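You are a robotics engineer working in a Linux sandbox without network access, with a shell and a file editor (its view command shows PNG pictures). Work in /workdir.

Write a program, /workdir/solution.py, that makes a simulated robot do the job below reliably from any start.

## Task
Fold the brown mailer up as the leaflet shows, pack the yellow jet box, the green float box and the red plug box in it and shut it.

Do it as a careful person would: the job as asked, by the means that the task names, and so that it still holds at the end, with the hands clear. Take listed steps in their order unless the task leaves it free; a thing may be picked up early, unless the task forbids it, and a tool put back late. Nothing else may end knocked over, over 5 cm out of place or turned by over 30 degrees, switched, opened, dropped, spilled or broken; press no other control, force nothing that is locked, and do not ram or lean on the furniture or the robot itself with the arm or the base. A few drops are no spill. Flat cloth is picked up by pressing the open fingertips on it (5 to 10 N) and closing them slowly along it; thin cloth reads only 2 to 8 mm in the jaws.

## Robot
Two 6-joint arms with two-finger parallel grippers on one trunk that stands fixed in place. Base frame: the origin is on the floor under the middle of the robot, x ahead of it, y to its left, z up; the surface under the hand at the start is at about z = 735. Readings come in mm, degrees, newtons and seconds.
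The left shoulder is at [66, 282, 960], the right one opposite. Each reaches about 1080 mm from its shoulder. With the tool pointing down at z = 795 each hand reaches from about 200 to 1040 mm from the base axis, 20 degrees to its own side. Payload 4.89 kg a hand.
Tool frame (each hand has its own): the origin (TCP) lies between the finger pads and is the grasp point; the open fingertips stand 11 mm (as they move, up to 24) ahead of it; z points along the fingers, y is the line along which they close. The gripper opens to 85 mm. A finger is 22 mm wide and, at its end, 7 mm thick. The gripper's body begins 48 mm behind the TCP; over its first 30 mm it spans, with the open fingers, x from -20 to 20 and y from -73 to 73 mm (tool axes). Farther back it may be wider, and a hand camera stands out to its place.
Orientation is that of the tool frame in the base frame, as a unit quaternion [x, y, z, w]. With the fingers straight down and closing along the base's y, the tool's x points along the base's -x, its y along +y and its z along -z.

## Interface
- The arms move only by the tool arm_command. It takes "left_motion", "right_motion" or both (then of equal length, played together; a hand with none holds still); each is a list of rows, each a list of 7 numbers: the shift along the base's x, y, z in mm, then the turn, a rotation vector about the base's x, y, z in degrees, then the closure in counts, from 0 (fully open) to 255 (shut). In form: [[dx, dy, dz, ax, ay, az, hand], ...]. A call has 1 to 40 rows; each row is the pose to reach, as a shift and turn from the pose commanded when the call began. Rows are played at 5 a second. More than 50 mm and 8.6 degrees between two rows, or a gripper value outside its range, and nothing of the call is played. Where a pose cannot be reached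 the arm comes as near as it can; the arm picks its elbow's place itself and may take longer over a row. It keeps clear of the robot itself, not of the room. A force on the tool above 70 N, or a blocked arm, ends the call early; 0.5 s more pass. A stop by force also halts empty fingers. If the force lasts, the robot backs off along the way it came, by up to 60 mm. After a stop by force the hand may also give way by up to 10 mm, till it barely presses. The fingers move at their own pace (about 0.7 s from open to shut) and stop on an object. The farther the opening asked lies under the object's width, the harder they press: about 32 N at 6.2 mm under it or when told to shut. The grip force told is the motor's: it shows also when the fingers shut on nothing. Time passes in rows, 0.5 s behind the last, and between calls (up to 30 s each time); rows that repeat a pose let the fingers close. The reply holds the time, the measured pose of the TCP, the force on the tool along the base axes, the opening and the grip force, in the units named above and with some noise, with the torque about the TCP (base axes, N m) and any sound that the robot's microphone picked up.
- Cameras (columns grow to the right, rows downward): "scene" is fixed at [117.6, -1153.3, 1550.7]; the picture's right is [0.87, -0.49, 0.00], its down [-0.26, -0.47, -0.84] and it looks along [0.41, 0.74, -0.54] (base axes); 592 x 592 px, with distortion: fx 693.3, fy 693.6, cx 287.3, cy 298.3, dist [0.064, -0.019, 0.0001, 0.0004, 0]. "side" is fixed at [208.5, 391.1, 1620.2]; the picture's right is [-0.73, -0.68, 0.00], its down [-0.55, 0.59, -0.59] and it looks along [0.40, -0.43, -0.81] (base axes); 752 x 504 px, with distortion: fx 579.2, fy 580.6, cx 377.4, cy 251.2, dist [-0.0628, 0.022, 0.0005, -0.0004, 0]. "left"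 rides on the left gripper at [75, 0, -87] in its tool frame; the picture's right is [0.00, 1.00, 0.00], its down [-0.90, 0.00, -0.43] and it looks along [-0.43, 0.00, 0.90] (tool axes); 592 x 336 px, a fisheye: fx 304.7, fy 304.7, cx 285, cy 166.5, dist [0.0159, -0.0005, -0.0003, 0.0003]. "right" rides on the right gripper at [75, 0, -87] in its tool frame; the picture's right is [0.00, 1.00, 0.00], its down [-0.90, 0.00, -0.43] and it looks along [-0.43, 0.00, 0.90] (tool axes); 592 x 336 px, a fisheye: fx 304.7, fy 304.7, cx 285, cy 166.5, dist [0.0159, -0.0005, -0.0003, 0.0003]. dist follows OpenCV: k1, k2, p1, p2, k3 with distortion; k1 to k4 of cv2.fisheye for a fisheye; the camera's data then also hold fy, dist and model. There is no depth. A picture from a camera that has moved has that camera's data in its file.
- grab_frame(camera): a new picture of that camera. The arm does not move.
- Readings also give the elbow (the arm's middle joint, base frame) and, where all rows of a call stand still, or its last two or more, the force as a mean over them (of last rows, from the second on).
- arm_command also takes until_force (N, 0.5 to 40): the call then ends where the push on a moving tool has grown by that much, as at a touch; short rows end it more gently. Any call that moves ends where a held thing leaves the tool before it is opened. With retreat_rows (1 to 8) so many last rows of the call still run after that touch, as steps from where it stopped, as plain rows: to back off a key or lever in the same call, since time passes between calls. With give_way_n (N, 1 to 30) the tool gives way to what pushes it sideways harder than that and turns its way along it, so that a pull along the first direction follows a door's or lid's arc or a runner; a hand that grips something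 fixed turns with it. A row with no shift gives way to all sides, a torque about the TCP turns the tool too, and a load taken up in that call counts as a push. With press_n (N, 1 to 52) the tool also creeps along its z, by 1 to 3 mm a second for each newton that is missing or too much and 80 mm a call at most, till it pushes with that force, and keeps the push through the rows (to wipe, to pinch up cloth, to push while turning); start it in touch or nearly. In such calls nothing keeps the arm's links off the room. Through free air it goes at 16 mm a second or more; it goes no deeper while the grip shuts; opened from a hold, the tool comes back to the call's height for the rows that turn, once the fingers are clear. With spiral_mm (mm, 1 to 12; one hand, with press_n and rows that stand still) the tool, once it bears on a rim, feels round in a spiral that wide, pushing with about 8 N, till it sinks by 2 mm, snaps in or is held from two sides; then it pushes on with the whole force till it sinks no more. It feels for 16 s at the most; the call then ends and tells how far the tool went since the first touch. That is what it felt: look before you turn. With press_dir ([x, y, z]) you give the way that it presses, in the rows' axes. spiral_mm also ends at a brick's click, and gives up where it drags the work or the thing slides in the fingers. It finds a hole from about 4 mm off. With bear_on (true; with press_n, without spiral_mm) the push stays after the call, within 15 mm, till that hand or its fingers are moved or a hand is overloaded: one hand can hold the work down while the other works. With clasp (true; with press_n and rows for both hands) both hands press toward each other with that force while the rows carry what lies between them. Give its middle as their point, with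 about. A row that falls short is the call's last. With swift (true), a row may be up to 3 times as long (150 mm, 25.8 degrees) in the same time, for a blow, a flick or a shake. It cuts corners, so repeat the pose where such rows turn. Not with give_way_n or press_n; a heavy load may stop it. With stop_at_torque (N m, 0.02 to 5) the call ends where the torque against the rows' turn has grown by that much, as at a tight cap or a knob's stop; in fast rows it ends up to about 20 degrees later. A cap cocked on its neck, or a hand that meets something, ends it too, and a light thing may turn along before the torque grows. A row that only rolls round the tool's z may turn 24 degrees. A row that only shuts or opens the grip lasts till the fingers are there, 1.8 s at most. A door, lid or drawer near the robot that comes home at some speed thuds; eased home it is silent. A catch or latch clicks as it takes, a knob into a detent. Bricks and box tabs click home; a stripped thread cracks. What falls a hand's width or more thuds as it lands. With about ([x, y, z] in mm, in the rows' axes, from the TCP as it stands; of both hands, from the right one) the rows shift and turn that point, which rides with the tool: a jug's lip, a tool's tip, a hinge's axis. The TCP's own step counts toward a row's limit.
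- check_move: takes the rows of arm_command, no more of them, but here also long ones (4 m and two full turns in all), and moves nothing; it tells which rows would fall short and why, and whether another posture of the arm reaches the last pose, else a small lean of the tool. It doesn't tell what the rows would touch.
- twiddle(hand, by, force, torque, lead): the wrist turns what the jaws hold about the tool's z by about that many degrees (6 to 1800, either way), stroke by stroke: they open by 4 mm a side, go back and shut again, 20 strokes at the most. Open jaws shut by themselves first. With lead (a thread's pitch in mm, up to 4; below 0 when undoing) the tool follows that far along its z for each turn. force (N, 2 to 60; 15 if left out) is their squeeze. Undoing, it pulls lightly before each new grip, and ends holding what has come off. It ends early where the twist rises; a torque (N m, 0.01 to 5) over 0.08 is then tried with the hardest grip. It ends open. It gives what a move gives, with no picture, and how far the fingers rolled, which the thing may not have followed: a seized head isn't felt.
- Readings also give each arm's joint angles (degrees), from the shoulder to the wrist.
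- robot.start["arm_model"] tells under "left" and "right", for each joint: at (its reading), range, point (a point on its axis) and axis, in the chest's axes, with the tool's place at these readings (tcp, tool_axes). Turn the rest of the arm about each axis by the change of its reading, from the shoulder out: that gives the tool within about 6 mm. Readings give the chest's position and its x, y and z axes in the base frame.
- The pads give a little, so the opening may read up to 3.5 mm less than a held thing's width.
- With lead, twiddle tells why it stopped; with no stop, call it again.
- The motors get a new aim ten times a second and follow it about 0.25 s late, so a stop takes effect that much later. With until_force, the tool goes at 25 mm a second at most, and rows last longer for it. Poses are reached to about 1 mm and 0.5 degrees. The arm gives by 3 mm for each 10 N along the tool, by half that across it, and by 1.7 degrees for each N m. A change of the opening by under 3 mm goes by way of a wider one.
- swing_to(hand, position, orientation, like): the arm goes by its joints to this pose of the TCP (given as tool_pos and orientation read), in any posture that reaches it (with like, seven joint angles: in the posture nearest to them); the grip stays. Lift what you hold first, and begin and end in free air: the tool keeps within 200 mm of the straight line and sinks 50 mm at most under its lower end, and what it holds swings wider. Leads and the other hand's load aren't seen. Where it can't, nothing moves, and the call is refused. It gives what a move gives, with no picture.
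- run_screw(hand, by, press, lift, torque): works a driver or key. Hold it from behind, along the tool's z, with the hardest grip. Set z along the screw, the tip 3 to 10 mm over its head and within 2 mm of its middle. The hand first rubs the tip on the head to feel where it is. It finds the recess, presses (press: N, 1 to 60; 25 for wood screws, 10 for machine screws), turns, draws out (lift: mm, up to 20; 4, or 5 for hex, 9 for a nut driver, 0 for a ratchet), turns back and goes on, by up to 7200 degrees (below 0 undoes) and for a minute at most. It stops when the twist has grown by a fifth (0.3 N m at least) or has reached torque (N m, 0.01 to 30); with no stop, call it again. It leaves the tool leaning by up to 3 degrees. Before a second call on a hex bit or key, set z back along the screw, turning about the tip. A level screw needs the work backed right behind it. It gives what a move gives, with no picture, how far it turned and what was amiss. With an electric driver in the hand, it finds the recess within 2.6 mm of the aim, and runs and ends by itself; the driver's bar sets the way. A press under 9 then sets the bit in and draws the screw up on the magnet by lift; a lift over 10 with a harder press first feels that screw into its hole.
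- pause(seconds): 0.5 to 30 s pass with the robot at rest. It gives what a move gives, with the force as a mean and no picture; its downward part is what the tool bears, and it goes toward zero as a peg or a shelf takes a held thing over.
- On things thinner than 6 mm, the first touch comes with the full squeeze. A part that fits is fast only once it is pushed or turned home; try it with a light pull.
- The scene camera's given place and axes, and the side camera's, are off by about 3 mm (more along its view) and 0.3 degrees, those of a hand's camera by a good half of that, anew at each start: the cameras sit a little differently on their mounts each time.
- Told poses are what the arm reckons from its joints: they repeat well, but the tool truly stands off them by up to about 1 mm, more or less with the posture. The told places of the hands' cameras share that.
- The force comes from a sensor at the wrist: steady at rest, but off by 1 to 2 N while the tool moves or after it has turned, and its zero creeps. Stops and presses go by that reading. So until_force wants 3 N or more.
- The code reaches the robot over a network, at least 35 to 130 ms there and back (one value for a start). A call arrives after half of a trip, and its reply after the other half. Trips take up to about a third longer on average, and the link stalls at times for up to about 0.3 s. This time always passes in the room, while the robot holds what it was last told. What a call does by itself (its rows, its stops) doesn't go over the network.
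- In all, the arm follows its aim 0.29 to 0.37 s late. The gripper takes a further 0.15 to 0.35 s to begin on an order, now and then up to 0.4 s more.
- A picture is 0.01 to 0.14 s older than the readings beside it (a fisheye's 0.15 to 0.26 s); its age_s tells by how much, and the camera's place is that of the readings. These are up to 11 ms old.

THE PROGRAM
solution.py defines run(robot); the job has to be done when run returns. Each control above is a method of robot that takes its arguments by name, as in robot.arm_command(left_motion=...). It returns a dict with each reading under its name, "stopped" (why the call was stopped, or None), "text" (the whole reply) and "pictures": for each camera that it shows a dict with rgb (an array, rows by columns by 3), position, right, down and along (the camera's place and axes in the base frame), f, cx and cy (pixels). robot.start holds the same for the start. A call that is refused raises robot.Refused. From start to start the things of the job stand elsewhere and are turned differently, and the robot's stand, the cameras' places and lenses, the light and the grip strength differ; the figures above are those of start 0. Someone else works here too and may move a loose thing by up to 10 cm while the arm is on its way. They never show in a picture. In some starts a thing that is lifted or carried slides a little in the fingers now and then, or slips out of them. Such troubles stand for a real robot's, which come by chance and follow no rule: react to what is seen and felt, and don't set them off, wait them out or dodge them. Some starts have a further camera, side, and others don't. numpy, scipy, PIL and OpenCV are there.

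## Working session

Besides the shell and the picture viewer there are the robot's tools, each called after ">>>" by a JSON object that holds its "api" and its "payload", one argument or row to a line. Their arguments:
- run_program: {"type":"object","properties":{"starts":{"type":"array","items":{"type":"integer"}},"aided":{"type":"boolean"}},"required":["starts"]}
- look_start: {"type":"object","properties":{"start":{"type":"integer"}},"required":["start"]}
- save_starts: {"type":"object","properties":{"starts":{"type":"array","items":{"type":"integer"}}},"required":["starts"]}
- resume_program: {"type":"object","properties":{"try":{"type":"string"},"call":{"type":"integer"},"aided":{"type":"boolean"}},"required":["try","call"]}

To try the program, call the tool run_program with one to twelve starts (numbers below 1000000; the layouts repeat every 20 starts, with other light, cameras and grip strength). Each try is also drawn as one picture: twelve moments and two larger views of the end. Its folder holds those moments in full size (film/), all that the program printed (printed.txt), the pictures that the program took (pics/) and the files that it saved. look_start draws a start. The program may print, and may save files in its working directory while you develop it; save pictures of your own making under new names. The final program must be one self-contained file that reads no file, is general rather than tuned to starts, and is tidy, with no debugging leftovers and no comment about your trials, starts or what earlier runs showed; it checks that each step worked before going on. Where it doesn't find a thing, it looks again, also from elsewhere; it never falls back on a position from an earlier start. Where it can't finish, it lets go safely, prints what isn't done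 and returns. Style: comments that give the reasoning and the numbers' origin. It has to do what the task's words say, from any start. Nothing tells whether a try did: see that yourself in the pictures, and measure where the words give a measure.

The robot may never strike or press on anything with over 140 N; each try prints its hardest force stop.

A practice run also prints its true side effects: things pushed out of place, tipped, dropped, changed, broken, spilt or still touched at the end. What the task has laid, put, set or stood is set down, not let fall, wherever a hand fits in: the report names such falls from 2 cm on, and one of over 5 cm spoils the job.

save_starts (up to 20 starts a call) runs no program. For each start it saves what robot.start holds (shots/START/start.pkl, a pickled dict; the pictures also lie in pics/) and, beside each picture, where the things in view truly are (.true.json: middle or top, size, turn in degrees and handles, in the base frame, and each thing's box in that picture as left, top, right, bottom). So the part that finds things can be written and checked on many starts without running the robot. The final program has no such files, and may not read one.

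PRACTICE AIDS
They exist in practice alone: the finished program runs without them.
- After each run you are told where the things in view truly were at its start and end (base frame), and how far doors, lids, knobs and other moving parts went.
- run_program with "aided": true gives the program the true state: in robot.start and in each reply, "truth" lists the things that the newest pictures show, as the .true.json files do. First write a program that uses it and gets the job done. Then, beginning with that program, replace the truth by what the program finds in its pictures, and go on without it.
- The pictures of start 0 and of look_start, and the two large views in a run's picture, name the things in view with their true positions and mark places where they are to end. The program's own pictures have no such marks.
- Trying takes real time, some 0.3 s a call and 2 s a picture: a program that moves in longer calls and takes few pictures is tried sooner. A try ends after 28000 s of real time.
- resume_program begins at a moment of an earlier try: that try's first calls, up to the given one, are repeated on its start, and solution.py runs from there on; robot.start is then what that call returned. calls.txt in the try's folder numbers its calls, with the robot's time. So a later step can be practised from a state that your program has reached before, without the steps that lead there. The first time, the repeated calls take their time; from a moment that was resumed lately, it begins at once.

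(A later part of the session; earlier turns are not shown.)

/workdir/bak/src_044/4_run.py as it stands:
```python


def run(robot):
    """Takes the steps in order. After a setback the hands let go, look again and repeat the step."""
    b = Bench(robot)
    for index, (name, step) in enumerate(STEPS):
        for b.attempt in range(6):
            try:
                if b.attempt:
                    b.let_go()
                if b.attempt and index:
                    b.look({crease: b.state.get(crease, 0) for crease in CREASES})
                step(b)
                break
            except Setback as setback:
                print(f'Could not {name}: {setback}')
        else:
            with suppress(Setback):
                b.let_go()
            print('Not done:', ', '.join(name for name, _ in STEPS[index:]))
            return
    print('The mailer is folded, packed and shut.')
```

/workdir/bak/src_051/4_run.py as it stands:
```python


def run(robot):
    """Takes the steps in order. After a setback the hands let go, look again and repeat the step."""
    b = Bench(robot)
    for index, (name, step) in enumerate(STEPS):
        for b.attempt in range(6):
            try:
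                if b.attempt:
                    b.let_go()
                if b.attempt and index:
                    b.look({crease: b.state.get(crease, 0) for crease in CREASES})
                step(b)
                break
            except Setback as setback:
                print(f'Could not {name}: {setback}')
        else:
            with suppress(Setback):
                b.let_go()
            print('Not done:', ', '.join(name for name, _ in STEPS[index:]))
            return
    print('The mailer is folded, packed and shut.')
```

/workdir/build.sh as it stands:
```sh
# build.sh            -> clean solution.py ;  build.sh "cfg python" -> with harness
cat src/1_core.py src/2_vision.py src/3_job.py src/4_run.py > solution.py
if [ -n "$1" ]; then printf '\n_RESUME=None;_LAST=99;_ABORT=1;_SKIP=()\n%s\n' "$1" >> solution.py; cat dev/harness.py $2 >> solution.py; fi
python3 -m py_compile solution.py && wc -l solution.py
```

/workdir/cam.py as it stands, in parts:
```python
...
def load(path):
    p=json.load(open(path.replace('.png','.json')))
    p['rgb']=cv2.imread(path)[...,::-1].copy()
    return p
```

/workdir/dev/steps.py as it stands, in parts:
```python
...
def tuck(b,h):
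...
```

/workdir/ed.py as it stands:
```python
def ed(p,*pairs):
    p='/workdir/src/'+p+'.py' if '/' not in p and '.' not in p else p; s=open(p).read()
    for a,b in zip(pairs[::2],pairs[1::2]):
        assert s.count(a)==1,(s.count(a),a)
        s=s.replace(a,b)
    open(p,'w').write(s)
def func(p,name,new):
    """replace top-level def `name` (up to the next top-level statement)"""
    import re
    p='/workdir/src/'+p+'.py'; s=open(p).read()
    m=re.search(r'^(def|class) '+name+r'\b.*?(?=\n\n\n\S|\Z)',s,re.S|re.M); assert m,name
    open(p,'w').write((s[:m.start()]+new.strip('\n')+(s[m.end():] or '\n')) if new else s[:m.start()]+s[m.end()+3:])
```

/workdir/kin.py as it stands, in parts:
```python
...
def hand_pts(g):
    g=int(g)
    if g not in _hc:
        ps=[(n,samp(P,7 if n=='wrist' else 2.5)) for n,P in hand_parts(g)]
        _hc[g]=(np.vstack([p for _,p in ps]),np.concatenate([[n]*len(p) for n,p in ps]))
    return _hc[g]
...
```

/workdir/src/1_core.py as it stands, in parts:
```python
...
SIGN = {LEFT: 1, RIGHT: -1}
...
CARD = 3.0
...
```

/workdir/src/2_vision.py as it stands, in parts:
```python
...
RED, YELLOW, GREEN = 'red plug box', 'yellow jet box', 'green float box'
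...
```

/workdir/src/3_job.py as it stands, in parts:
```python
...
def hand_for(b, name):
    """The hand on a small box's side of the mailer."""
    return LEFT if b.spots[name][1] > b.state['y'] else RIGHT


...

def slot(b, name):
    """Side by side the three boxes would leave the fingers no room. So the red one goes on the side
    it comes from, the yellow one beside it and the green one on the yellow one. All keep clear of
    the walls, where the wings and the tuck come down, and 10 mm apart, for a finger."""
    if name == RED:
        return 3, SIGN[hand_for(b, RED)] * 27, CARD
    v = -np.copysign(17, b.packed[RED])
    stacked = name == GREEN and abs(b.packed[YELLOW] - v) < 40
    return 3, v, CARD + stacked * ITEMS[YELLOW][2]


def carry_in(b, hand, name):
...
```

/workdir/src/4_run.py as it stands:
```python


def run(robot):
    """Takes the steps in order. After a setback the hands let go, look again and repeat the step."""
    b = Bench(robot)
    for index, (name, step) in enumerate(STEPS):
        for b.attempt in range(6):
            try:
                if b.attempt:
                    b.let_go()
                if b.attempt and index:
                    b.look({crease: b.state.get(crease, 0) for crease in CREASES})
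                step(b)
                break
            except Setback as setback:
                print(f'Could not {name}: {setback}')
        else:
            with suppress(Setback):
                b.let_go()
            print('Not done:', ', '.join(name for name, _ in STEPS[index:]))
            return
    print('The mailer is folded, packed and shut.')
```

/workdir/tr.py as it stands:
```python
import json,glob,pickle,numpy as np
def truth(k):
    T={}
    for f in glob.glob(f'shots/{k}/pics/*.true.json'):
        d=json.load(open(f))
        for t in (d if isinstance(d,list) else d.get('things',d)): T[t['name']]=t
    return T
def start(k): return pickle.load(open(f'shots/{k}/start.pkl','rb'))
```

View /workdir/v/a.png

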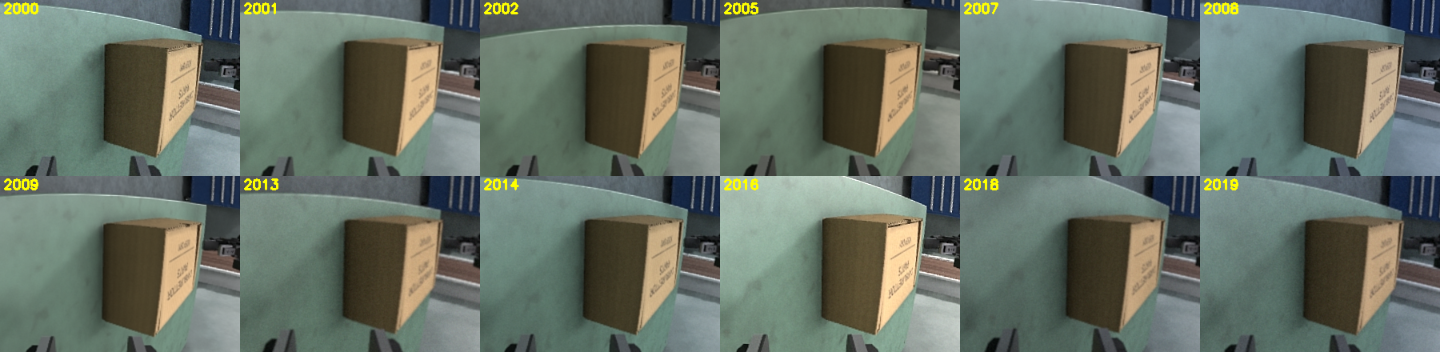

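View /workdir/runs/051_start2008/film.png

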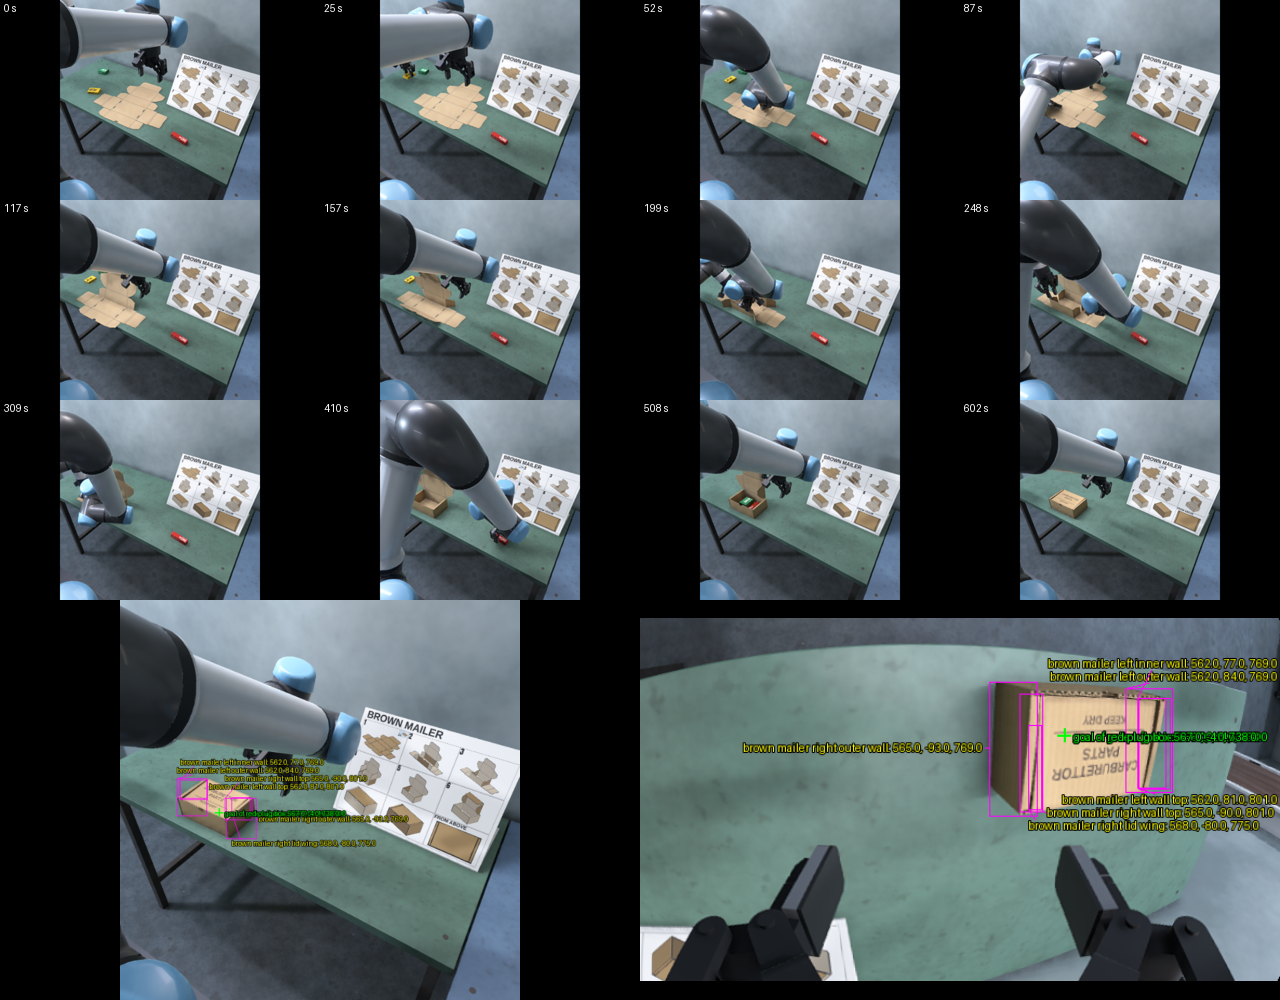

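```bash
cd /workdir && cat > inside.py <<'E'
import cv2,glob,sys,numpy as np
ims=[]
for d in sorted(glob.glob(f'runs/{sys.argv[1]}_*')):
    f=sorted(glob.glob(d+'/pics/*_right.png'))[-3]
    im=cv2.imread(f)[0:230,330:570].copy(); cv2.putText(im,d.split('start')[1],(3,14),0,.5,(0,255,255),2); ims.append(im)
while len(ims)%6: ims.append(ims[0]*0)
cv2.imwrite('v/b.png',np.vstack([np.hstack(ims[i:i+6]) for i in range(0,len(ims),6)]))
E
python3 inside.py 051; cat src/2_vision.py
```

```text
# ---------------------------------------------------------------- vision

RED, YELLOW, GREEN = 'red plug box', 'yellow jet box', 'green float box'
ITEMS = {RED: (85, 22, 22), YELLOW: (70, 45, 17), GREEN: (60, 50, 24)}      # length, width, height
# log(red / blue) over the table's own is about 0.5 on card and 0.1 on grey or white.
CARD_WARMTH = 0.28
# A plan of everything the arms can reach, in cells of 5 mm: rows run along x, columns along y.
CELL = 5.0
PLAN = np.stack(np.meshgrid(np.arange(150, 1200, CELL), np.arange(-900, 900, CELL), [TABLE_Z],
                            indexing='ij'), axis=-1)[:, :, 0]


def sample(image, pixels):
    """Bilinear values of an image at (column, row) pixels of any shape; 0 outside."""
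    return ndimage.map_coordinates(image.astype(np.float32), [pixels[..., 1], pixels[..., 0]], order=1)


def plan_cells(points):
    """(column, row) in the plan of base-frame points."""
    return ((np.asarray(points)[..., :2] - PLAN[0, 0, :2]) / CELL)[..., ::-1]


def largest_part(mask):
    labels, count = ndimage.label(mask)
    return labels == 1 + np.argmax(np.bincount(labels.ravel())[1:]) if count else mask


class View:
    """One picture with its camera, and its pixels sorted by colour."""

    def __init__(self, camera, picture, table_colour=None):
        self.camera, self.picture = camera, picture
        self.rgb = cv2.GaussianBlur(np.asarray(picture['rgb'], np.float32), (0, 0), 0.7)
        log = np.log(self.rgb + 4)
        colour = np.dstack([log[..., 0] - log[..., 1], log[..., 2] - log[..., 1], log.max(axis=2)])
        # Each camera has its own cast and gain, so colours count from the green table's.
        self.table_colour = self._table_colour(colour) if table_colour is None else table_colour
        red, blue, light = np.moveaxis(colour - self.table_colour, 2, 0)
        self.warmth = red - blue
        lit = light > -1.1                      # darker than that are the black hands
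        self.table = lit & (abs(red) < 0.1) & (abs(blue) < 0.1)
        self.card = lit & (self.warmth > CARD_WARMTH) & (red < 0.55) & (blue > -0.5)
        self.mailer = largest_part(self.card)   # not its drawings on the leaflet
        self.white = (light > 0.25) & (red > 0.1) & (self.warmth < CARD_WARMTH)
        self.backdrop = self.table | ((light > -0.4) & (self.warmth < CARD_WARMTH))
        # Each limit lies between the box's print and the card or table next to it in hue.
        self.item = {RED: lit & (red > 0.65) & (blue > -0.35),
                     YELLOW: lit & (blue < -0.55) & (red > 0.2) & (red < 0.6),
                     GREEN: lit & (red < -0.16) & (blue < -0.08)}

    def _table_colour(self, colour):
        """The commonest colour among the greener half of what lies ahead of the robot."""
        pixels = self.project(PLAN[(abs(PLAN[..., 0] - 680) < 200) & (abs(PLAN[..., 1]) < 500)])
        seen = np.stack([sample(colour[..., k], pixels) for k in range(3)], axis=1)
        seen = seen[seen[:, 2] > 4.2]                               # in the picture, and not the dark hands
        if len(seen) < 100:
            raise Setback(f'the {self.camera} camera does not show the table')
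        seen = seen[seen[:, 1] < np.median(seen[:, 1]) + 0.12]      # not the bluish floor
        seen = seen[seen[:, 0] <= np.percentile(seen[:, 0], 5) + 0.1]
        return np.median(seen, axis=0)

    def project(self, points, state=None):
        """Pixels of base-frame points. A state may hold this camera's error on its mount."""
        picture = self.picture
        mount = np.array([(state or {}).get((self.camera, k), 0.0) for k in range(6)])
        axes = np.array([picture['right'], picture['down'], picture['along']])
        local = ((points - np.array(picture['position'])) @ axes.T - mount[:3]) @ turn(mount[3:], 1)
        across, ahead = local[..., :2], local[..., 2:]
        radius = np.maximum(np.linalg.norm(across, axis=-1, keepdims=True), 1e-9)
        k = picture.get('dist', [0] * 5)
        if picture.get('model') == 'fisheye':
            r = np.arctan2(radius, ahead)
            bent = r * np.polyval([k[3], k[2], k[1], k[0], 1], r * r)
        else:   # the tangential terms stay under a fifth of a pixel
            r = radius / np.maximum(ahead, 1e-3)
            bent = r * np.polyval([k[4], k[1], k[0], 1], np.minimum(r * r, 1.5))
        return (across / radius * bent * [picture['f'], picture.get('fy', picture['f'])]
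                + [picture['cx'], picture['cy']])

    def silhouette(self, outer, inner):
        """The model's mask, from the pixels of its edge points on either face."""
        mask = np.zeros(self.card.shape, np.uint8)
        for pixels in (outer, (outer + inner) / 2, inner):
            for name in PANELS:
                cv2.fillPoly(mask, [np.round(pixels[EDGE_PANEL == name] * 8).astype(np.int32)], 1, shift=3)
        return cv2.morphologyEx(mask, cv2.MORPH_CLOSE, np.ones((3, 3), np.uint8))

    def match_outline(self, state, edges, reach):
        """Pairs the model's silhouette with the card's outline, up to `reach` pixels across it.
        Returns the faces and numbers of the paired edge points, their normals and pixels found."""
        outer, inner, ahead = self.project(np.array([edges[0], edges[1], edges[0] + edges[2]]), state)
        mask = self.silhouette(outer, inner)
        normal = (ahead - outer)[:, ::-1] * [1, -1]
        normal /= np.linalg.norm(normal, axis=1, keepdims=True) + 1e-9
        index, normal = np.tile(np.arange(len(outer)), 2), np.r_[normal, -normal]
        face = (np.sum((inner - outer)[index] * normal, axis=1) > 0).astype(int)
        start = np.array([outer, inner])[face, index]
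        # An edge point is on the silhouette if there is model behind it and none beyond.
        behind, *beyond = (sample(mask, start + k * normal) for k in (-4, 2, 5))
        keep = (behind > 0.9) & (sum(beyond) < 0.3)
        face, index, normal, start = face[keep], index[keep], normal[keep], start[keep]

        # The outline is where card gives way to backdrop, not to a finger or a small box.
        steps = np.arange(-reach - 2, reach + 4)
        line = start[:, None] + steps[:, None] * normal[:, None]
        over = sample(self.warmth, line) - CARD_WARMTH
        here, after = over[:, 2:-3], over[:, 3:-2]
        crossing = ((here > 0) & (after <= 0) & (sample(self.card, line)[:, :-5] > 0.9)
                    & (sample(self.backdrop, line)[:, 5:] > 0.9))
        offsets = np.where(crossing, steps[2:-3] + here / np.maximum(here - after, 1e-6), np.inf)
        offset = np.take_along_axis(offsets, abs(offsets).argmin(axis=1)[:, None], axis=1)
        keep = np.isfinite(offset[:, 0])
        return face[keep], index[keep], normal[keep], start[keep] + offset[keep] * normal[keep]

    def mismatch(self, state):
        """Pixels where the model and the picture plainly differ, and the model's pixels of card."""
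        mask = self.silhouette(*self.project(card_edges(state)[:2], state))
        inside, outside = (cv2.distanceTransform(m, cv2.DIST_L2, 3) for m in (mask, 1 - mask))
        wrong = (self.table & (inside > 2)) | (self.mailer & (outside > 2) & (outside < 60))
        return wrong.sum(), (self.mailer & (inside > 0)).sum()


def misfit(views, state):
    """The share of the mailer's picture area that the model gets wrong."""
    wrong, right = np.sum([view.mismatch(state) for view in views], axis=0)
    return (wrong + 1) / (wrong + right + 1)


def fit_outline(views, state, doubt, reaches=(24, 24, 12, 12, 6, 3, 3)):
    """Gauss-Newton fit of the model's silhouette to the views. `doubt` names the free entries
    of the state, each with how far off it may well be."""
    state, keys = dict(state), list(doubt)
    prior = np.array([state.get(key, 0.0) for key in keys], float)
    values, stiffness = prior.copy(), np.array([doubt[key] for key in keys], float) ** -2
    for reach in reaches:
        state.update(zip(keys, values))
        nudged = [state] + [{**state, key: state[key] + 0.05} for key in keys]
        edges = [card_edges(each) for each in nudged]
        errors = []
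        for view in views:
            face, index, normal, found = view.match_outline(state, edges[0], reach)
            errors.append([np.sum((view.project(points[face, index], each) - found) * normal, axis=1)
                           for each, points in zip(nudged, edges)])
        errors = np.concatenate(errors, axis=1)
        slopes = (errors[1:] - errors[0]) / 0.05
        weighted = slopes * 0.5 / (1 + (errors[0] / (reach / 4)) ** 2) ** 2     # outliers fade
        values -= np.linalg.solve(weighted @ slopes.T + np.diag(stiffness),
                                  weighted @ errors[0] + stiffness * (values - prior))
    state.update(zip(keys, values))
    return state


def fit_mailer(views, state, expected):
    """The mailer's pose and angles. Each crease in `expected` starts from that angle, unless
    another one plainly suits the pictures better."""
    def tried_out(guess):
        for crease in expected:
            rival = min(({**guess, crease: angle} for angle in range(-30, 121, 15)), key=wrong)
            guess = rival if wrong(rival) < wrong(guess) - 0.004 else guess
        return guess

    wrong, start = partial(misfit, views), {**state, **expected}
    doubt = {'x': 10, 'y': 10, 'yaw': 5, **{crease: 5 for crease in CREASES}}
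    state = fit_outline(views, start, doubt)
    if wrong(state) > 0.1:      # about one panel's area: a fold failed, or the mailer was moved up to 10 cm
        moved = min(({**start, 'x': start['x'] + x, 'y': start['y'] + y, 'yaw': start['yaw'] + yaw}
                     for x in range(-120, 121, 24) for y in range(-120, 121, 24) for yaw in (-18, 0, 18)),
                    key=wrong)
        state = min([state] + [fit_outline(views, guess, doubt) for guess in (tried_out(start), moved)],
                    key=wrong)
    state = fit_outline(views, tried_out(state), doubt, (12, 6, 3, 3))
    if wrong(state) > 0.2:
        raise Setback('the mailer does not look as it should')
    return state


def plan_votes(views, kind, height=0):
    """For each cell of the plan, how many views show `kind(view)` there at that height."""
    return sum(sample(kind(view), view.project(PLAN + height * W)) for view in views)


def footprint(state):
    """The cells of the plan that the mailer covers."""
    cells, mask = plan_cells(card_edges(state)[0]), np.zeros(PLAN.shape[:2], np.uint8)
    for name in PANELS:
        cv2.fillPoly(mask, [np.round(cells[EDGE_PANEL == name]).astype(np.int32)], 1)
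    return mask > 0


def find_blank(views):
    """The flat blank's rough pose anywhere on the table: card inside its outline, none round it."""
    card, table = plan_votes(views, lambda v: v.card), plan_votes(views, lambda v: v.table)
    evidence = ((card - table) / np.maximum(card + table, 1)).astype(np.float32)
    half, found = 64, []        # cells: the blank reaches 286 mm from its origin
    for yaw in range(-180, 180, 4):
        shape = footprint({'x': PLAN[half, 0, 0], 'y': PLAN[0, half, 1], 'yaw': yaw})
        shape = shape[:2 * half + 1, :2 * half + 1]
        score = cv2.filter2D(evidence, -1, 2.0 * shape - ndimage.binary_dilation(shape, iterations=5),
                             borderType=cv2.BORDER_CONSTANT)
        found.append((score.max(), *PLAN[np.unravel_index(score.argmax(), score.shape)][:2], yaw))
    return dict(zip(('x', 'y', 'yaw'), max(found)[1:]))


def find_table(views, state):
    """The table top's and the leaflet's cells in the plan. The leaflet stands where some view
    shows white paper and none shows the table."""
    bare = ndimage.binary_opening(plan_votes(views, lambda v: v.table) > 0.6, np.ones((3, 3)))
    blank = ndimage.binary_dilation(footprint(state), iterations=2)
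    bare &= largest_part(bare | blank)
    # The top is the rectangle of rows with over 200 mm of table in them and columns with over 60 mm.
    rows, columns = (np.flatnonzero(bare.sum(axis=axis) > least) for axis, least in ((1, 40), (0, 12)))
    if not len(rows) or not len(columns):
        raise Setback('the table top was not seen')
    table = np.zeros_like(bare)
    table[rows[0]:rows[-1] + 1, columns[0]:columns[-1] + 1] = True
    paper = ndimage.binary_closing(plan_votes(views, lambda v: v.white) > 0.6, np.ones((15, 15)))
    return table, largest_part(ndimage.binary_opening(table & paper & ~bare & ~blank, np.ones((9, 9))))


def spot_item(views, name, table):
    """Roughly where on the table a small box's colour is thickest, or None."""
    height = ITEMS[name][2]
    votes = ndimage.gaussian_filter(plan_votes(views, lambda v: v.item[name], 0.7 * height) * table, 4)
    return PLAN[np.unravel_index(votes.argmax(), votes.shape)][:2] if votes.max() > 0.15 else None


def fit_item(view, state, name, near):
    """(x, y, yaw) of a small box on the table within 45 mm of `near`, or None. Its top is a
    rectangle of known size, filled by its colour or by glare, with an edge on each side."""
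    *size, height = ITEMS[name]
    filled = np.maximum(view.item[name], 0.45 * view.white)

    def best_at(centre, yaw, span, step):
        along, across = (np.arange(-side / 2 - span, side / 2 + span, step) for side in size)
        axes, foot = turn(W, yaw), np.array([*centre, TABLE_Z])
        points = along[:, None, None] * axes[:, 0] + across[:, None] * axes[:, 1] + foot + height * W
        pixels = view.project(points, state).astype(np.float32)
        flat = np.log(cv2.remap(view.rgb, pixels, None, cv2.INTER_LINEAR, borderMode=cv2.BORDER_REPLICATE) + 10)
        camera = (view.picture['position'] - foot) @ axes
        fill = ndimage.uniform_filter(sample(filled, pixels), [int(side / step) for side in size])
        score = fill
        for axis in (0, 1):
            edge = np.minimum(np.linalg.norm(np.gradient(flat, axis=axis), axis=2) / step, 0.3)
            edge = ndimage.uniform_filter1d(edge, int(0.85 * size[1 - axis] / step), axis=1 - axis)
            for way in (-1, 1):     # on a side that faces the camera, the outline is its foot
                out = size[axis] / 2 + max(way * camera[axis] - size[axis] / 2, 0) * height / camera[2]
                score = score * np.sqrt(abs(ndimage.shift(edge, -np.eye(2)[axis] * way * out / step, order=1)))
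        best = np.unravel_index(score.argmax(), score.shape)
        return score[best], fill[best], *points[best][:2], yaw

    # A coarse search in steps of 5 degrees and 1.5 mm, then a fine one round its best.
    _, _, x, y, yaw = max(best_at(near, yaw, 60, 1.5) for yaw in range(-90, 90, 5))
    score, fill, *pose = max(best_at((x, y), yaw + more, 25, 0.6) for more in range(-4, 5))
    return np.array(pose) if fill > 0.3 and score > 0.002 else None
```

View /workdir/v/b.png

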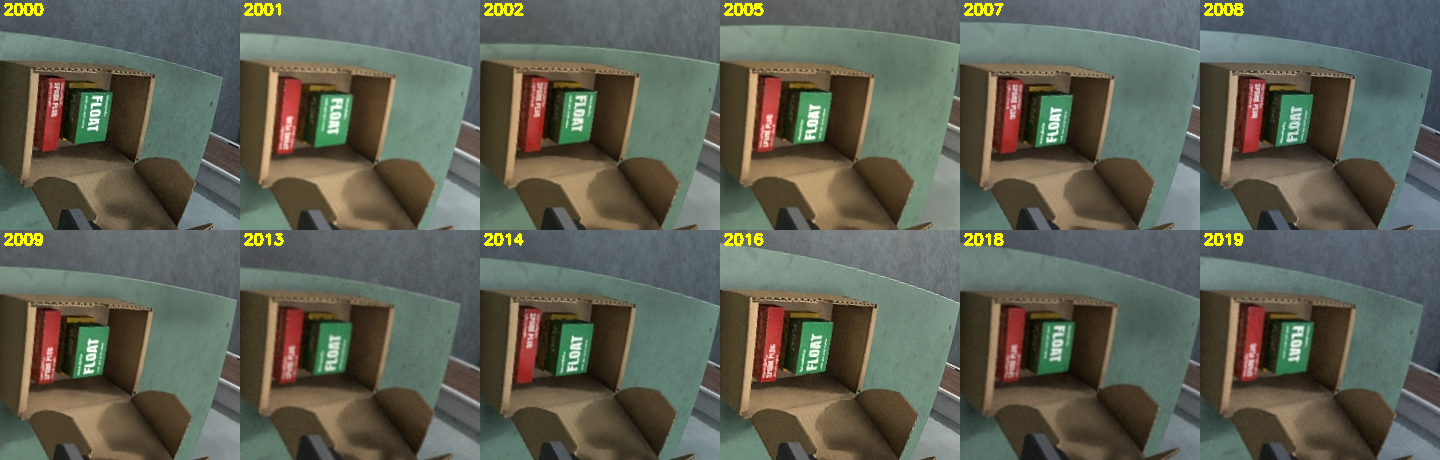

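```bash
cd /workdir && ls shots/0 shots/0/pics v | head -60; python3 - <<'E'
import json,glob
seen=set()
for f in glob.glob('shots/0/pics/*.true.json'):
    d=json.load(open(f)); d=d if isinstance(d,list) else d.get('things',d)
    for t in d:
        if ('box' in t['name'] or 'inside' in t['name'] or t['name']=='brown mailer') and t['name'] not in seen: seen.add(t['name']); print(t)
E
sed -n 1,60p dry2.py
```

```text
shots/0:
pics
start.pkl

shots/0/pics:
000_left.json
000_left.png
000_left.true.json
000_right.json
000_right.png
000_right.true.json
000_scene.json
000_scene.png
000_scene.true.json
000_side.json
000_side.png
000_side.true.json

v:
a.png
b.png
dry3.txt
leaf.png
m0.png
m1.png
{'name': 'brown mailer', 'centre': [636.0, -62.0, 736.0], 'size': [176.0, 108.0, 3.0], 'yaw': -79.0, 'tilt': 0, 'foot_top_z': [735.0, 738.0], 'box': [323, 219, 424, 311]}
{'name': 'yellow jet box', 'centre': [610.0, 318.0, 743.0], 'size': [70.0, 45.0, 17.0], 'yaw': 139.0, 'tilt': 0, 'foot_top_z': [735.0, 752.0], 'box': [204, 389, 238, 439]}
{'name': 'brown mailer inside', 'top': [640.0, -62.0, 738.0], 'size': [132.0, 81.0], 'yaw': -79.0}
{'name': 'green float box', 'centre': [765.0, 219.0, 747.0], 'size': [60.0, 50.0, 24.0], 'yaw': -18.0, 'tilt': 0, 'foot_top_z': [735.0, 759.0], 'box': [190, 292, 232, 337]}
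{'name': 'red plug box', 'centre': [721.0, -391.0, 746.0], 'size': [85.0, 22.0, 22.0], 'yaw': 62.0, 'tilt': 0, 'foot_top_z': [735.0, 757.0], 'box': [430, 136, 471, 158]}
# dry2.py starts [verbose]: kinematic check of src/ on layouts
import sys,kin,numpy as np
from tr import truth,start
from scipy.spatial import cKDTree
from multiprocessing import Pool
SRC=''.join(open(f'src/{n}.py').read() for n in('1_core','2_vision','3_job'))
def WHERE():
    f=sys._getframe(2)
    while f.f_code.co_name in('_send','move','pinch','view','views_from','<listcomp>','arm_command'): f=f.f_back
    return f'@{f.f_code.co_name[:7]}+{f.f_lineno-f.f_code.co_firstlineno}'
def one(k):
    G={}; exec(SRC,G); s=start(k); T=truth(k); turn=G['turn']; W=G['W']; PLAN=G['PLAN']
    vs=[G['View'](c,p) for c,p in s['pictures'].items()]; m=T['brown mailer']
    true=dict(x=m['centre'][0],y=m['centre'][1],yaw=G['wrap'](m['yaw']+90))
    tab,lf=G['find_table'](vs,true); xe=XE.get(k) or PLAN[tab][:,0].min()+5; l=T.get('mailer leaflet') or dict(centre=[PLAN[lf][:,0].min()+92,PLAN[lf][:,1].max()-205,0],yaw=-90)
    LA=turn(W,l['yaw']+90); LC=np.array([*l['centre'][:2],735]); q=(PLAN-LC)@LA; lf=(abs(q[...,0])<96)&(abs(q[...,1])<210)
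    tab=(PLAN[...,0]>=xe)&(PLAN[...,0]<xe+520)&(abs(PLAN[...,1]-LC[1]-400)<600)
    items={n:np.array([*T[n]['centre'][:2],G['wrap'](T[n]['yaw'],180)]) for n in G['ITEMS']}
    def leaf(p):
        q=(p-LC)@LA; a=np.stack([q[:,0]+96.5,q[:,2]],1); d=np.array([138,265.]); t=np.clip(a@d/(d@d),0,1)
        return np.hypot(np.linalg.norm(a-t[:,None]*d,axis=1),np.maximum(abs(q[:,1])-210,0))
    out=[f"== {k} xe={xe} yl={PLAN[lf][:,1].max()} xl={PLAN[lf][:,0].min()-xe}"]; S={}
    def note(n,v): S[n]=min(S.get(n,1e9),v)
    class R:
        Refused=ValueError; start=s; q={h:np.array(s[h+'_joint angles'])[kin.J] for h in G['HANDS']}
        def arm_command(r,**kw):
            rep=dict(b.arms.reply,stopped=None,text='heard: click'); n=max(len(v) for a,v in kw.items() if a.endswith('motion'))
            for i in sorted({*range(1,n,3),n-1}):
                A={}
                for h in G['HANDS']:
                    a=b.arms.aim[h]; row=kw.get(h+'_motion',[[0]*6+[255-3*a.gap]]*n)[i]; p=a.place+row[:3]; X=turn(row[3:6],1)@a.axes
                    r.q[h],e=kin.ik(h,p,X,r.q[h]); note(h[0]+'short',-e)
                    pts=kin.hand_pts(row[6]//32*32)[0][::25]@X.T+p; cp,cr=kin.cap_pts(kin.arm_caps(h,r.q[h])); A[h]=P,Q=np.vstack([pts,cp]),np.r_[np.zeros(len(pts)),cr]
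                    note(h[0]+'leaf',(leaf(P)-Q).min()); note(h[0]+'wall',(xe+520-P[:,0]-Q).min())
                    far=np.r_[:len(pts),len(pts)+36:len(pts)+60]; own=np.r_[:12,60:72]
                    note(h[0]+'self',(np.linalg.norm(P[far][::3,None]-cp[own],axis=2)-Q[far][::3,None]-cr[own]).min())
                    note(h[0]+'q5',min(r.q[h][4],180-r.q[h][4])); note(h[0]+'q6',175-abs(r.q[h][5])); note(h[0]+'elb',164-r.q[h][2]); note(h[0]+'reach'+WHERE(),817*(1-np.cos(np.radians(r.q[h][2]/2)))-e)
                    rep.update({h+'_tool_pos':p,h+'_orientation':kin.Rot.from_matrix(X).as_quat(),h+'_opening':max(3,85-row[6]/3)})
                (P,Q),(P2,Q2)=A.values(); note('HH',(np.linalg.norm(P[::3,None]-P2[::3],axis=2)-Q[::3,None]-Q2[::3]).min())
            S['t']=S.get('t',0)+n/5+.6
            return rep
    b=G['Bench'](R()); b.view=lambda c:None
    drag=G['drag']; park=G['park']
    def drag2(b,path):
        drag(b,path); p=[m for m in path if abs(m['yaw']-path[0]['yaw'])<=22 and np.hypot(m['x']-path[0]['x'],m['y']-path[0]['y'])<55]; true.update(G['blank_at'](p[-1]))
        E=[G['card_edges'](G['blank_at'](m))[0] for m in p]; out.append(f"  drag: card-leaflet {leaf(E[0]).min():.0f}>{min(leaf(e).min() for e in E):.0f} wall {min(xe+520-e[:,0].max() for e in E):.0f} at {true['x']:.0f},{true['y']:.0f}")
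    def park2(b,n,*a): park(b,n,*a); out.append(f'  park {n[:5]} {items[n][:2]}->{b.spots[n]}'); items[n]=np.r_[b.spots[n],0]
    ci=G['carry_in']
    def ci2(b,h,n): ci(b,h,n); items[n][:2]=true['x'],true['y']
    G.update(carry_in=ci2,drag=drag2,park=park2,fit_outline=lambda v,s,d:dict(true),find_blank=lambda v:0,misfit=lambda *a:0,find_table=lambda *a:(tab,lf),spot_item=lambda v,n,t:items[n][:2],fit_item=lambda v,s,n,*a:items[n],fit_mailer=lambda v,s,e:{'lid':0,**s,**e,**({'back':85} if 'left wing' in e else {})},holds=lambda *a:True)
    for name,step in G['STEPS']:
        S.clear()
        try: step(b)
        except G['Setback'] as e:
            if 'click' not in str(e): out.append(str(e))
        lim=dict(reach=40,short=-1,leaf=25,wall=25,self=40,q5=15,q6=8,elb=12,H=25)
        bad={a:round(v) for a,v in S.items() if len(sys.argv)>2 or v<lim.get(a[1:].split('@')[0],-1e9)}
        if bad: out.append(f'  {name}: '+' '.join(f'{a}={v}' for a,v in bad.items()))
    return '\n'.join(out)
XE={5:380}
```

```bash
cd /workdir && python3 - <<'E'
import cv2
im=cv2.imread('runs/051_start2008/pics/000_scene.png'); print(im.shape)
cv2.imwrite('v/b.png',cv2.resize(im[140:420,300:592],None,fx=3.5,fy=3.5,interpolation=cv2.INTER_CUBIC))
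E
```

```text
(592, 592, 3)
```

View /workdir/v/b.png

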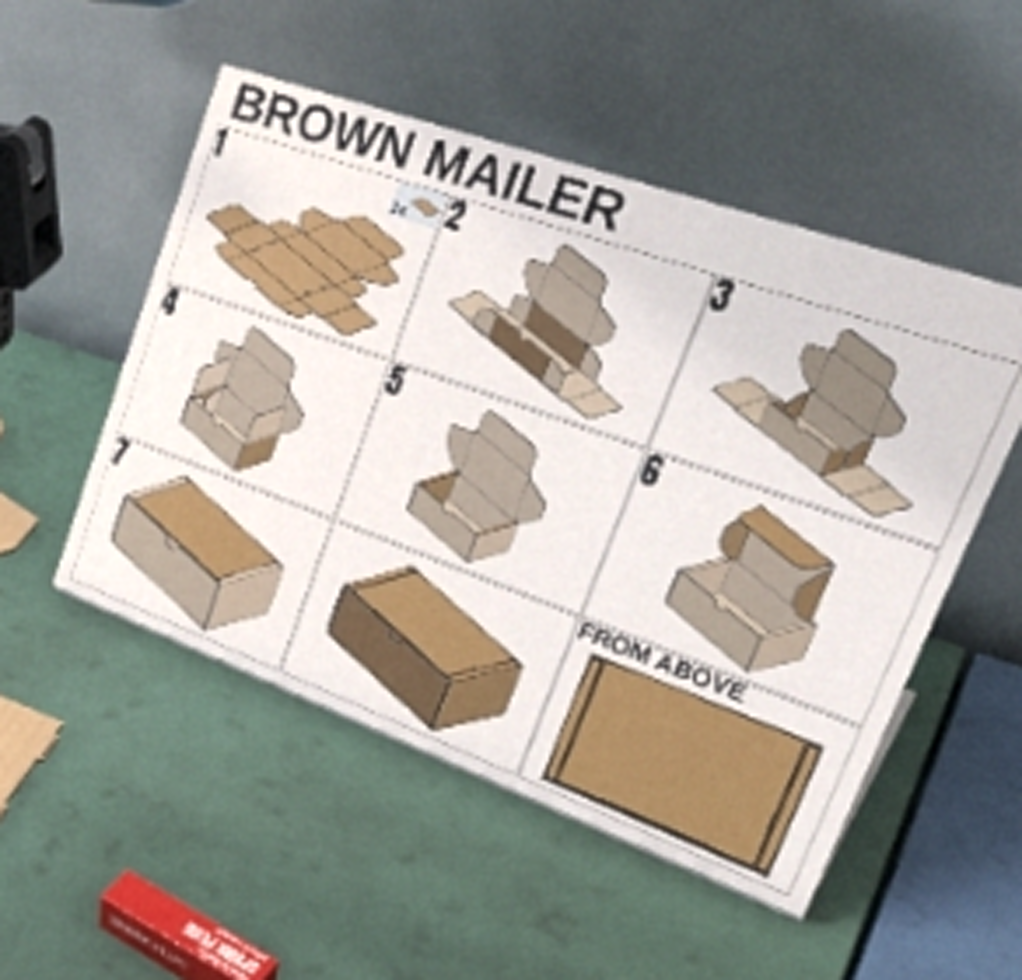

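```bash
cd /workdir && grep -n -A32 "def hand_pts" kin.py | cut -c1-220; python3 - <<'E'
import kin,numpy as np
for gap in (0,22,29,45,52,50,57):
    P=kin.hand_pts(255-3*gap)[0]; tip=P[:,2].max()
    print(gap,round(tip,1),[ (h,round(float(abs(P[(P[:,2]>tip-h)&(abs(P[:,0])<40),1]).max()))) for h in (5,10,15,20,25,30,35,40,45,50,55,60,65,70)])
E
```

```text
52:def hand_pts(g):
53-    g=int(g)
54-    if g not in _hc:
55-        ps=[(n,samp(P,7 if n=='wrist' else 2.5)) for n,P in hand_parts(g)]
56-        _hc[g]=(np.vstack([p for _,p in ps]),np.concatenate([[n]*len(p) for n,p in ps]))
57-    return _hc[g]
58-def panel_dist(pts,n,T):
59-    R,t=T[n]; q=(pts-t)@R; poly=np.array(PAN[n][3],float); c=poly.mean(0)
60-    e=np.roll(poly,-1,0)-poly; nn=np.stack([e[:,1],-e[:,0]],1); nn/=np.linalg.norm(nn,axis=1)[:,None]; nn*=np.sign(((poly-c)*nn).sum(1))[:,None]
61-    d=np.maximum((q[:,:2]@nn.T-(poly*nn).sum(1)).max(1),0)
62-    return np.hypot(d,np.maximum(abs(q[:,2]-1.5)-1.5,0))
63-def arm_caps(h,q):
64-    p,R,P,A=fk(h,q); s=1 if h=='left' else -1; y=A[1]*s
65-    w2=P[5]-R[:,2]*100
66-    return [(P[1],P[2]-y*131,58),(P[2],P[3],44),(P[3]+y*10,P[4],42),(P[4]-A[4]*s*15,w2,42),(w2-R[:,2]*15,P[5]+R[:,2]*30,42),(P[0]-W*160,P[0],62)]
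67-def cap_pts(c): return np.vstack([np.linspace(a,b,12) for a,b,r in c]),np.repeat([r for a,b,r in c],12)
68-class Check:
69-    def __init__(s,O,yaw=0):
70-        s.O=np.array(O,float); s.A=rot(W,yaw); s.q={h:Q0(h) for h in(L,Rt)}; s.c={}; s.ims=[]
71-    pose=Bot.pose
72-    def at(s,poses,ang,tag='',draw=False,thr=8,quiet=False):
73-        s.c.update(poses); T=fold(ang); txt=tag; HP={}; C={}
74-        for h,(p,R,g) in s.c.items():
75-            p0,R0,_,_=fk(h,s.q[h]); rv=Rot.from_matrix(R@R0.T).as_rotvec(); n=int(max(np.linalg.norm(p-p0)/60,np.linalg.norm(rv)/.3))+1
76-            for k in range(1,n+1): s.q[h],e=ik(h,p0+(p-p0)*k/n,Rot.from_rotvec(rv*k/n).as_matrix()@R0,s.q[h])
77-            pts,nm=hand_pts(g); HP[h]=pts@R.T+p; b=(HP[h]-s.O)@s.A; C[h]=cap_pts(arm_caps(h,s.q[h]))
78-            txt+=f' |{h[0]}'+(f' q{s.q[h].round().astype(int).tolist()}'.replace(', ',',') if h in poses and not quiet else '')+(f' SHORT{e:.0f}' if e>1 else '')
79-            for n in PAN:
80-                d=panel_dist(b,n,T); m=nm!='tip'; i=np.argmin(np.where(m,d,1e9))
81-                if d[~m].min()<3: txt+=f' {n}*{d[~m].min():.0f}'
82-                if d[i]<thr: txt+=f' {n}:{nm[i]}{d[i]:.0f}'
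83-            m=nm!='tip'
84-            if b[m,2].min()<thr: txt+=f' table{b[m,2].min():.0f}'
0 24.2 [(5, 7), (10, 8), (15, 8), (20, 10), (25, 11), (30, 14), (35, 15), (40, 22), (45, 27), (50, 31), (55, 35), (60, 39), (65, 44), (70, 47)]
22 24.2 [(5, 18), (10, 19), (15, 19), (20, 21), (25, 22), (30, 25), (35, 26), (40, 33), (45, 38), (50, 42), (55, 45), (60, 47), (65, 51), (70, 53)]
29 23.8 [(5, 22), (10, 22), (15, 23), (20, 24), (25, 26), (30, 28), (35, 30), (40, 36), (45, 41), (50, 46), (55, 48), (60, 50), (65, 53), (70, 55)]
45 21.9 [(5, 30), (10, 30), (15, 31), (20, 32), (25, 34), (30, 36), (35, 38), (40, 44), (45, 49), (50, 54), (55, 55), (60, 57), (65, 58), (70, 60)]
52 20.7 [(5, 34), (10, 34), (15, 34), (20, 36), (25, 37), (30, 40), (35, 41), (40, 48), (45, 53), (50, 57), (55, 59), (60, 60), (65, 61), (70, 62)]
50 21.1 [(5, 33), (10, 33), (15, 33), (20, 35), (25, 36), (30, 39), (35, 40), (40, 47), (45, 52), (50, 56), (55, 58), (60, 59), (65, 60), (70, 61)]
57 19.7 [(5, 36), (10, 37), (15, 37), (20, 38), (25, 40), (30, 42), (35, 44), (40, 50), (45, 55), (50, 60), (55, 61), (60, 62), (65, 62), (70, 63)]
```

```bash
cd /workdir && python3 - <<'E'
from ed import *
ed('2_vision',"""RED, YELLOW, GREEN = 'red plug box', 'yellow jet box', 'green float box'
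ITEMS = {RED: (85, 22, 22), YELLOW: (70, 45, 17), GREEN: (60, 50, 24)}""","""YELLOW, GREEN, RED = 'yellow jet box', 'green float box', 'red plug box'
ITEMS = {YELLOW: (70, 45, 17), GREEN: (60, 50, 24), RED: (85, 22, 22)}""")
func('3_job','slot','''
def slot(b, name):
    """Side by side the three boxes would leave the fingers no room. So the yellow one goes on the side
    it comes from, the green one on top of it and the red one on the other side. Each lies as far out
    as the gripper's knuckles allow, which leaves a finger's room between them, and the walls free for
    the wings and the tuck."""
    s = SIGN[hand_for(b, YELLOW)] if name == YELLOW else np.copysign(1, b.packed[YELLOW])
    v = s * {YELLOW: 18, GREEN: 27, RED: -28}[name]
    stacked = name == GREEN and abs(b.packed[YELLOW] - v) < 40
    return 3, v, CARD + stacked * ITEMS[YELLOW][2]
''')
E
grep "STEP 9" runs/043_start40/log.txt; cat pk.sh; cat dev/drop.py; sh build.sh "_ABORT=3;_LAST=11;_RESUME=('043_start40',9)"
```

```text
STEP 9 pack the red plug box try 0 call 197 real 987
d=${1:-$(ls -d runs/* | tail -1)}; grep "STEP\|SETB\|push_clear\|set_down+9\|STOP\|TXT\|None\|carry_in+5.*=\[" $d/log.txt | sed 's/ e\[[^]]*\]//g; s/|[lr]\[-1[01],-*[12][569][0-9],18[0-9]\][^o]*o[0-9.]*//; s/STOP:.\{31\}\(.\{16\}\).\{23\}/STOP:\1/; s/ real.*//' | cut -c1-190
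_ci=carry_in
def carry_in(b,hand,name):
    if name[:3] not in _DROP: return _ci(b,hand,name)
    v=_DROP[name[:3]]; s=SIGN[hand]; fu,fv=b.beside_mailer(name); rw=fu,s*max(abs(fv),225)
    b.move({hand: b.pose([*rw, 185], tool(), OPEN)}); item=pick(b,hand,name)
    b.move({hand:[carrying(b,name,[0,0,35],item)]+[carrying(b,name,p) for p in((*rw,35),(0,s*215,35),(-5,s*190,83),(-5,v,83))]},pace=30,laden=True)
    _DROP.pop(name[:3]); b.move({hand:b.lifted(hand,0,ITEMS[name][1]+15)},dwell=3); b.move({hand:b.lifted(hand,15)}); raise Setback('DROPPED')
1370 solution.py
```

>>> {"api": "resume_program", "payload": {
  "try": "043_start40",
  "call": 197,
  "aided": true
}}

```text
start 40: the program ran to its end; ended at 504 s after 55 calls; force stops 0; side effects: none; picture: runs/052_start40/film.png
truly, at the start (base frame, mm): brown mailer middle [636.0, -62.0, 736.0], turned -79.0 degrees; yellow jet box middle [610.0, 318.0, 743.0], turned 139.0 degrees; brown mailer inside top [640.0, -62.0, 738.0], turned -79.0 degrees; green float box middle [765.0, 219.0, 747.0], turned -18.0 degrees; red plug box middle [721.0, -391.0, 746.0], turned 62.0 degrees; brown mailer right inner wall middle [671.0, -251.0, 736.0], turned to 0.0 degrees (shut 90.0, open 0.0); brown mailer right wall top middle [664.0, -217.0, 736.0], turned to 0.0 degrees (shut 90.0, open 0.0); brown mailer right outer wall middle [658.0, -181.0, 736.0], turned to -0.0 degrees (shut 90.0, open 0.0); brown mailer right front ear middle [572.0, -185.0, 736.0], turned to -0.0 degrees (shut 90.0, open 0.0); brown mailer right back ear middle [739.0, -154.0, 736.0], turned to 0.0 degrees (shut 90.0, open 0.0); brown mailer front wall middle [551.0, -78.0, 736.0], turned to 0.0 degrees (shut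 90.0, open 0.0); mailer leaflet middle [903.0, -438.0, 868.0], turned -84.0 degrees; brown mailer right lid wing middle [823.0, -130.0, 736.0], turned to 0.0 degrees (shut 90.0, open 0.0); brown mailer left inner wall middle [601.0, 127.0, 736.0], turned to 0.0 degrees (shut 90.0, open 0.0); brown mailer back wall middle [721.0, -46.0, 736.0], turned to -0.0 degrees (shut 90.0, open 0.0); brown mailer left wall top middle [607.0, 92.0, 736.0], turned to 0.0 degrees (shut 90.0, open 0.0)
truly, at the end (base frame, mm): brown mailer middle [607.0, 90.0, 736.0], turned -85.0 degrees; yellow jet box middle [609.0, 113.0, 746.0], turned -175.0 degrees; brown mailer inside top [611.0, 91.0, 738.0], turned -85.0 degrees; green float box middle [609.0, 122.0, 767.0], turned 6.0 degrees; red plug box middle [612.0, 64.0, 749.0], turned 5.0 degrees; brown mailer right lid wing middle [678.0, -5.0, 854.0], turned to 0.4 degrees (shut 90.0, open 0.0); brown mailer left lid wing middle [661.0, 196.0, 854.0], turned to 0.3 degrees (shut 90.0, open 0.0); brown mailer right wall top middle [615.0, 6.0, 801.0], turned to 92.8 degrees (shut 90.0, open 0.0); brown mailer left wall top middle [600.0, 175.0, 801.0], turned to 93.8 degrees (shut 90.0, open 0.0); brown mailer right outer wall middle [615.0, 2.0, 769.0], turned to 89.6 degrees (shut 90.0, open 0.0); brown mailer left outer wall middle [600.0, 179.0, 769.0], turned to 89.6 degrees (shut 90.0, open 0.0); brown mailer right front ear middle [584.0, 3.0, 768.0], turned to 89.5 degrees (shut 90.0, open 0.0); brown mailer left front ear middle [570.0, 173.0, 768.0], turned to 89.5 degrees (shut 90.0, open 0.0); brown mailer right inner wall middle [614.0, 9.0, 769.0], turned to 86.5 degrees (shut 90.0, open 0.0); brown mailer left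 inner wall middle [600.0, 172.0, 769.0], turned to 85.6 degrees (shut 90.0, open 0.0); brown mailer right back ear middle [647.0, 8.0, 769.0], turned to 89.4 degrees (shut 90.0, open 0.0)
truly, parts that move: brown mailer right inner wall turns from 90 (shut) to 0 (open) degrees: 0 at the start, 0 to 109.5 on the way, 86.5 at the end; brown mailer right wall top turns from 90 (shut) to 0 (open) degrees: 0 at the start, -0.8 to 94.6 on the way, 92.8 at the end; brown mailer right outer wall turns from 90 (shut) to 0 (open) degrees: -0 at the start, -0 to 90.4 on the way, 89.6 at the end; brown mailer right front ear turns from 90 (shut) to 0 (open) degrees: -0 at the start, -69.4 to 160.6 on the way, 89.5 at the end; brown mailer right back ear turns from 90 (shut) to 0 (open) degrees: 0 at the start, -73.5 to 153.3 on the way, 89.4 at the end; brown mailer front wall turns from 90 (shut) to 0 (open) degrees: 0 at the start, 0 to 160.6 on the way, 89.7 at the end; brown mailer right lid wing turns from 90 (shut) to 0 (open) degrees: 0 at the start, 0 to 0.5 on the way, 0.4 at the end; brown mailer left inner wall turns from 90 (shut) to 0 (open) degrees: 0 at the start, 0 to 103 on the way, 85.6 at the end
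```

```bash
cd /workdir && grep -e STEP -e SETB -e set_down -e carry_in runs/052_start40/log.txt | cut -c1-200
```

```text
STEP 9 pack the yellow jet box try 0 call 197 real 841
198 carry_in+5 t=412 |l[177,255,185] e[0.2,0.1,0.1] F[0,1,0] o85.1 F=90 B=86 Lbe=89 T=10
207 carry_in+9 t=429 |l[3,18,49] e[-0.3,-0.2,-0.5] F[0,0,0] o44.0 yel=[609,109,789,-175,0]
208 set_down+6 t=432 |l[4,18,7] e[0.7,-0.2,5.1] F[0,0,1] o44.0 |r[-11,-195,185] e[-0.0,0.1,-0.5] F[-1,1,-1] o84.7 STOP:stopped in row 12 (left hand): the force on the tool changed by as muc yel=[610,1
209 set_down+9 t=434 |l[4,18,7] e[0.0,0.0,0.0] F[0,0,0] o52.2 
210 set_down+10 t=436 |l[2,18,94] e[-1.4,0.4,0.0] F[0,0,-1] o52.2 
211 carry_in+15 t=437 |l[-31,19,114] e[-1.1,0.4,-0.6] F[0,0,-1] o52.2 
STEP 10 pack the green float box try 0 call 214 real 889
215 carry_in+5 t=441 |l[263,227,185] e[-0.7,0.2,-0.1] F[0,0,-1] o84.7 
228 carry_in+9 t=464 |l[3,27,53] e[-0.2,0.1,0.1] F[0,0,0] o48.8 gre=[609,118,795,5,0]
229 set_down+6 t=467 |l[2,27,25] e[-0.5,0.0,3.5] F[0,0,1] o48.8 |r[-10,-195,185] e[0.5,-0.1,0.2] F[-1,1,-1] o84.7 STOP:stopped in row 8 (left hand): the force on the tool changed by as much gre=[609,1
230 set_down+9 t=468 |l[2,27,25] e[0.0,0.0,-0.1] F[-1,0,0] o57.7 
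231 set_down+10 t=469 |l[2,27,95] e[0.0,0.1,-0.1] F[0,0,-1] o57.7 
232 carry_in+15 t=470 |l[-30,28,115] e[-0.4,0.7,-0.2] F[-1,0,-1] o57.7 
STEP 11 pack the red plug box try 0 call 235 real 945
236 carry_in+5 t=475 |r[77,-470,185] e[-0.2,-0.6,-0.3] F[0,0,-1] o84.7 
245 carry_in+9 t=494 |r[3,-28,54] e[-0.3,0.3,-0.1] F[0,-2,1] o21.8 red=[612,64,792,5,0]
246 set_down+6 t=498 |l[-10,195,185] e[0.0,0.1,0.0] F[0,-1,0] o85.1 |r[3,-28,10] e[-0.4,0.1,4.3] F[1,0,1] o21.8 STOP:stopped in row 12 (right hand): the force on the tool changed by as mu yel=[610,110
247 set_down+9 t=499 |r[3,-28,10] e[0.0,0.0,0.0] F[0,0,0] o28.9 yel=[609,113,746,-175,0] gre=[609,122,767,6,0]
248 set_down+10 t=501 |r[2,-28,98] e[-0.4,0.1,0.2] F[0,0,-1] o28.9 
249 carry_in+15 t=502 |r[-30,-28,115] e[-0.3,-0.4,-0.1] F[0,0,0] o28.9 
```

```bash
cd /workdir && python3 - <<'E'
from ed import *
ed('3_job',"{YELLOW: 18, GREEN: 27, RED: -28}","{YELLOW: 21, GREEN: 29, RED: -32}")
E
sh build.sh "_ABORT=3;_LAST=11;_RESUME=('043_start40',9)"
```

```text
1370 solution.py
```

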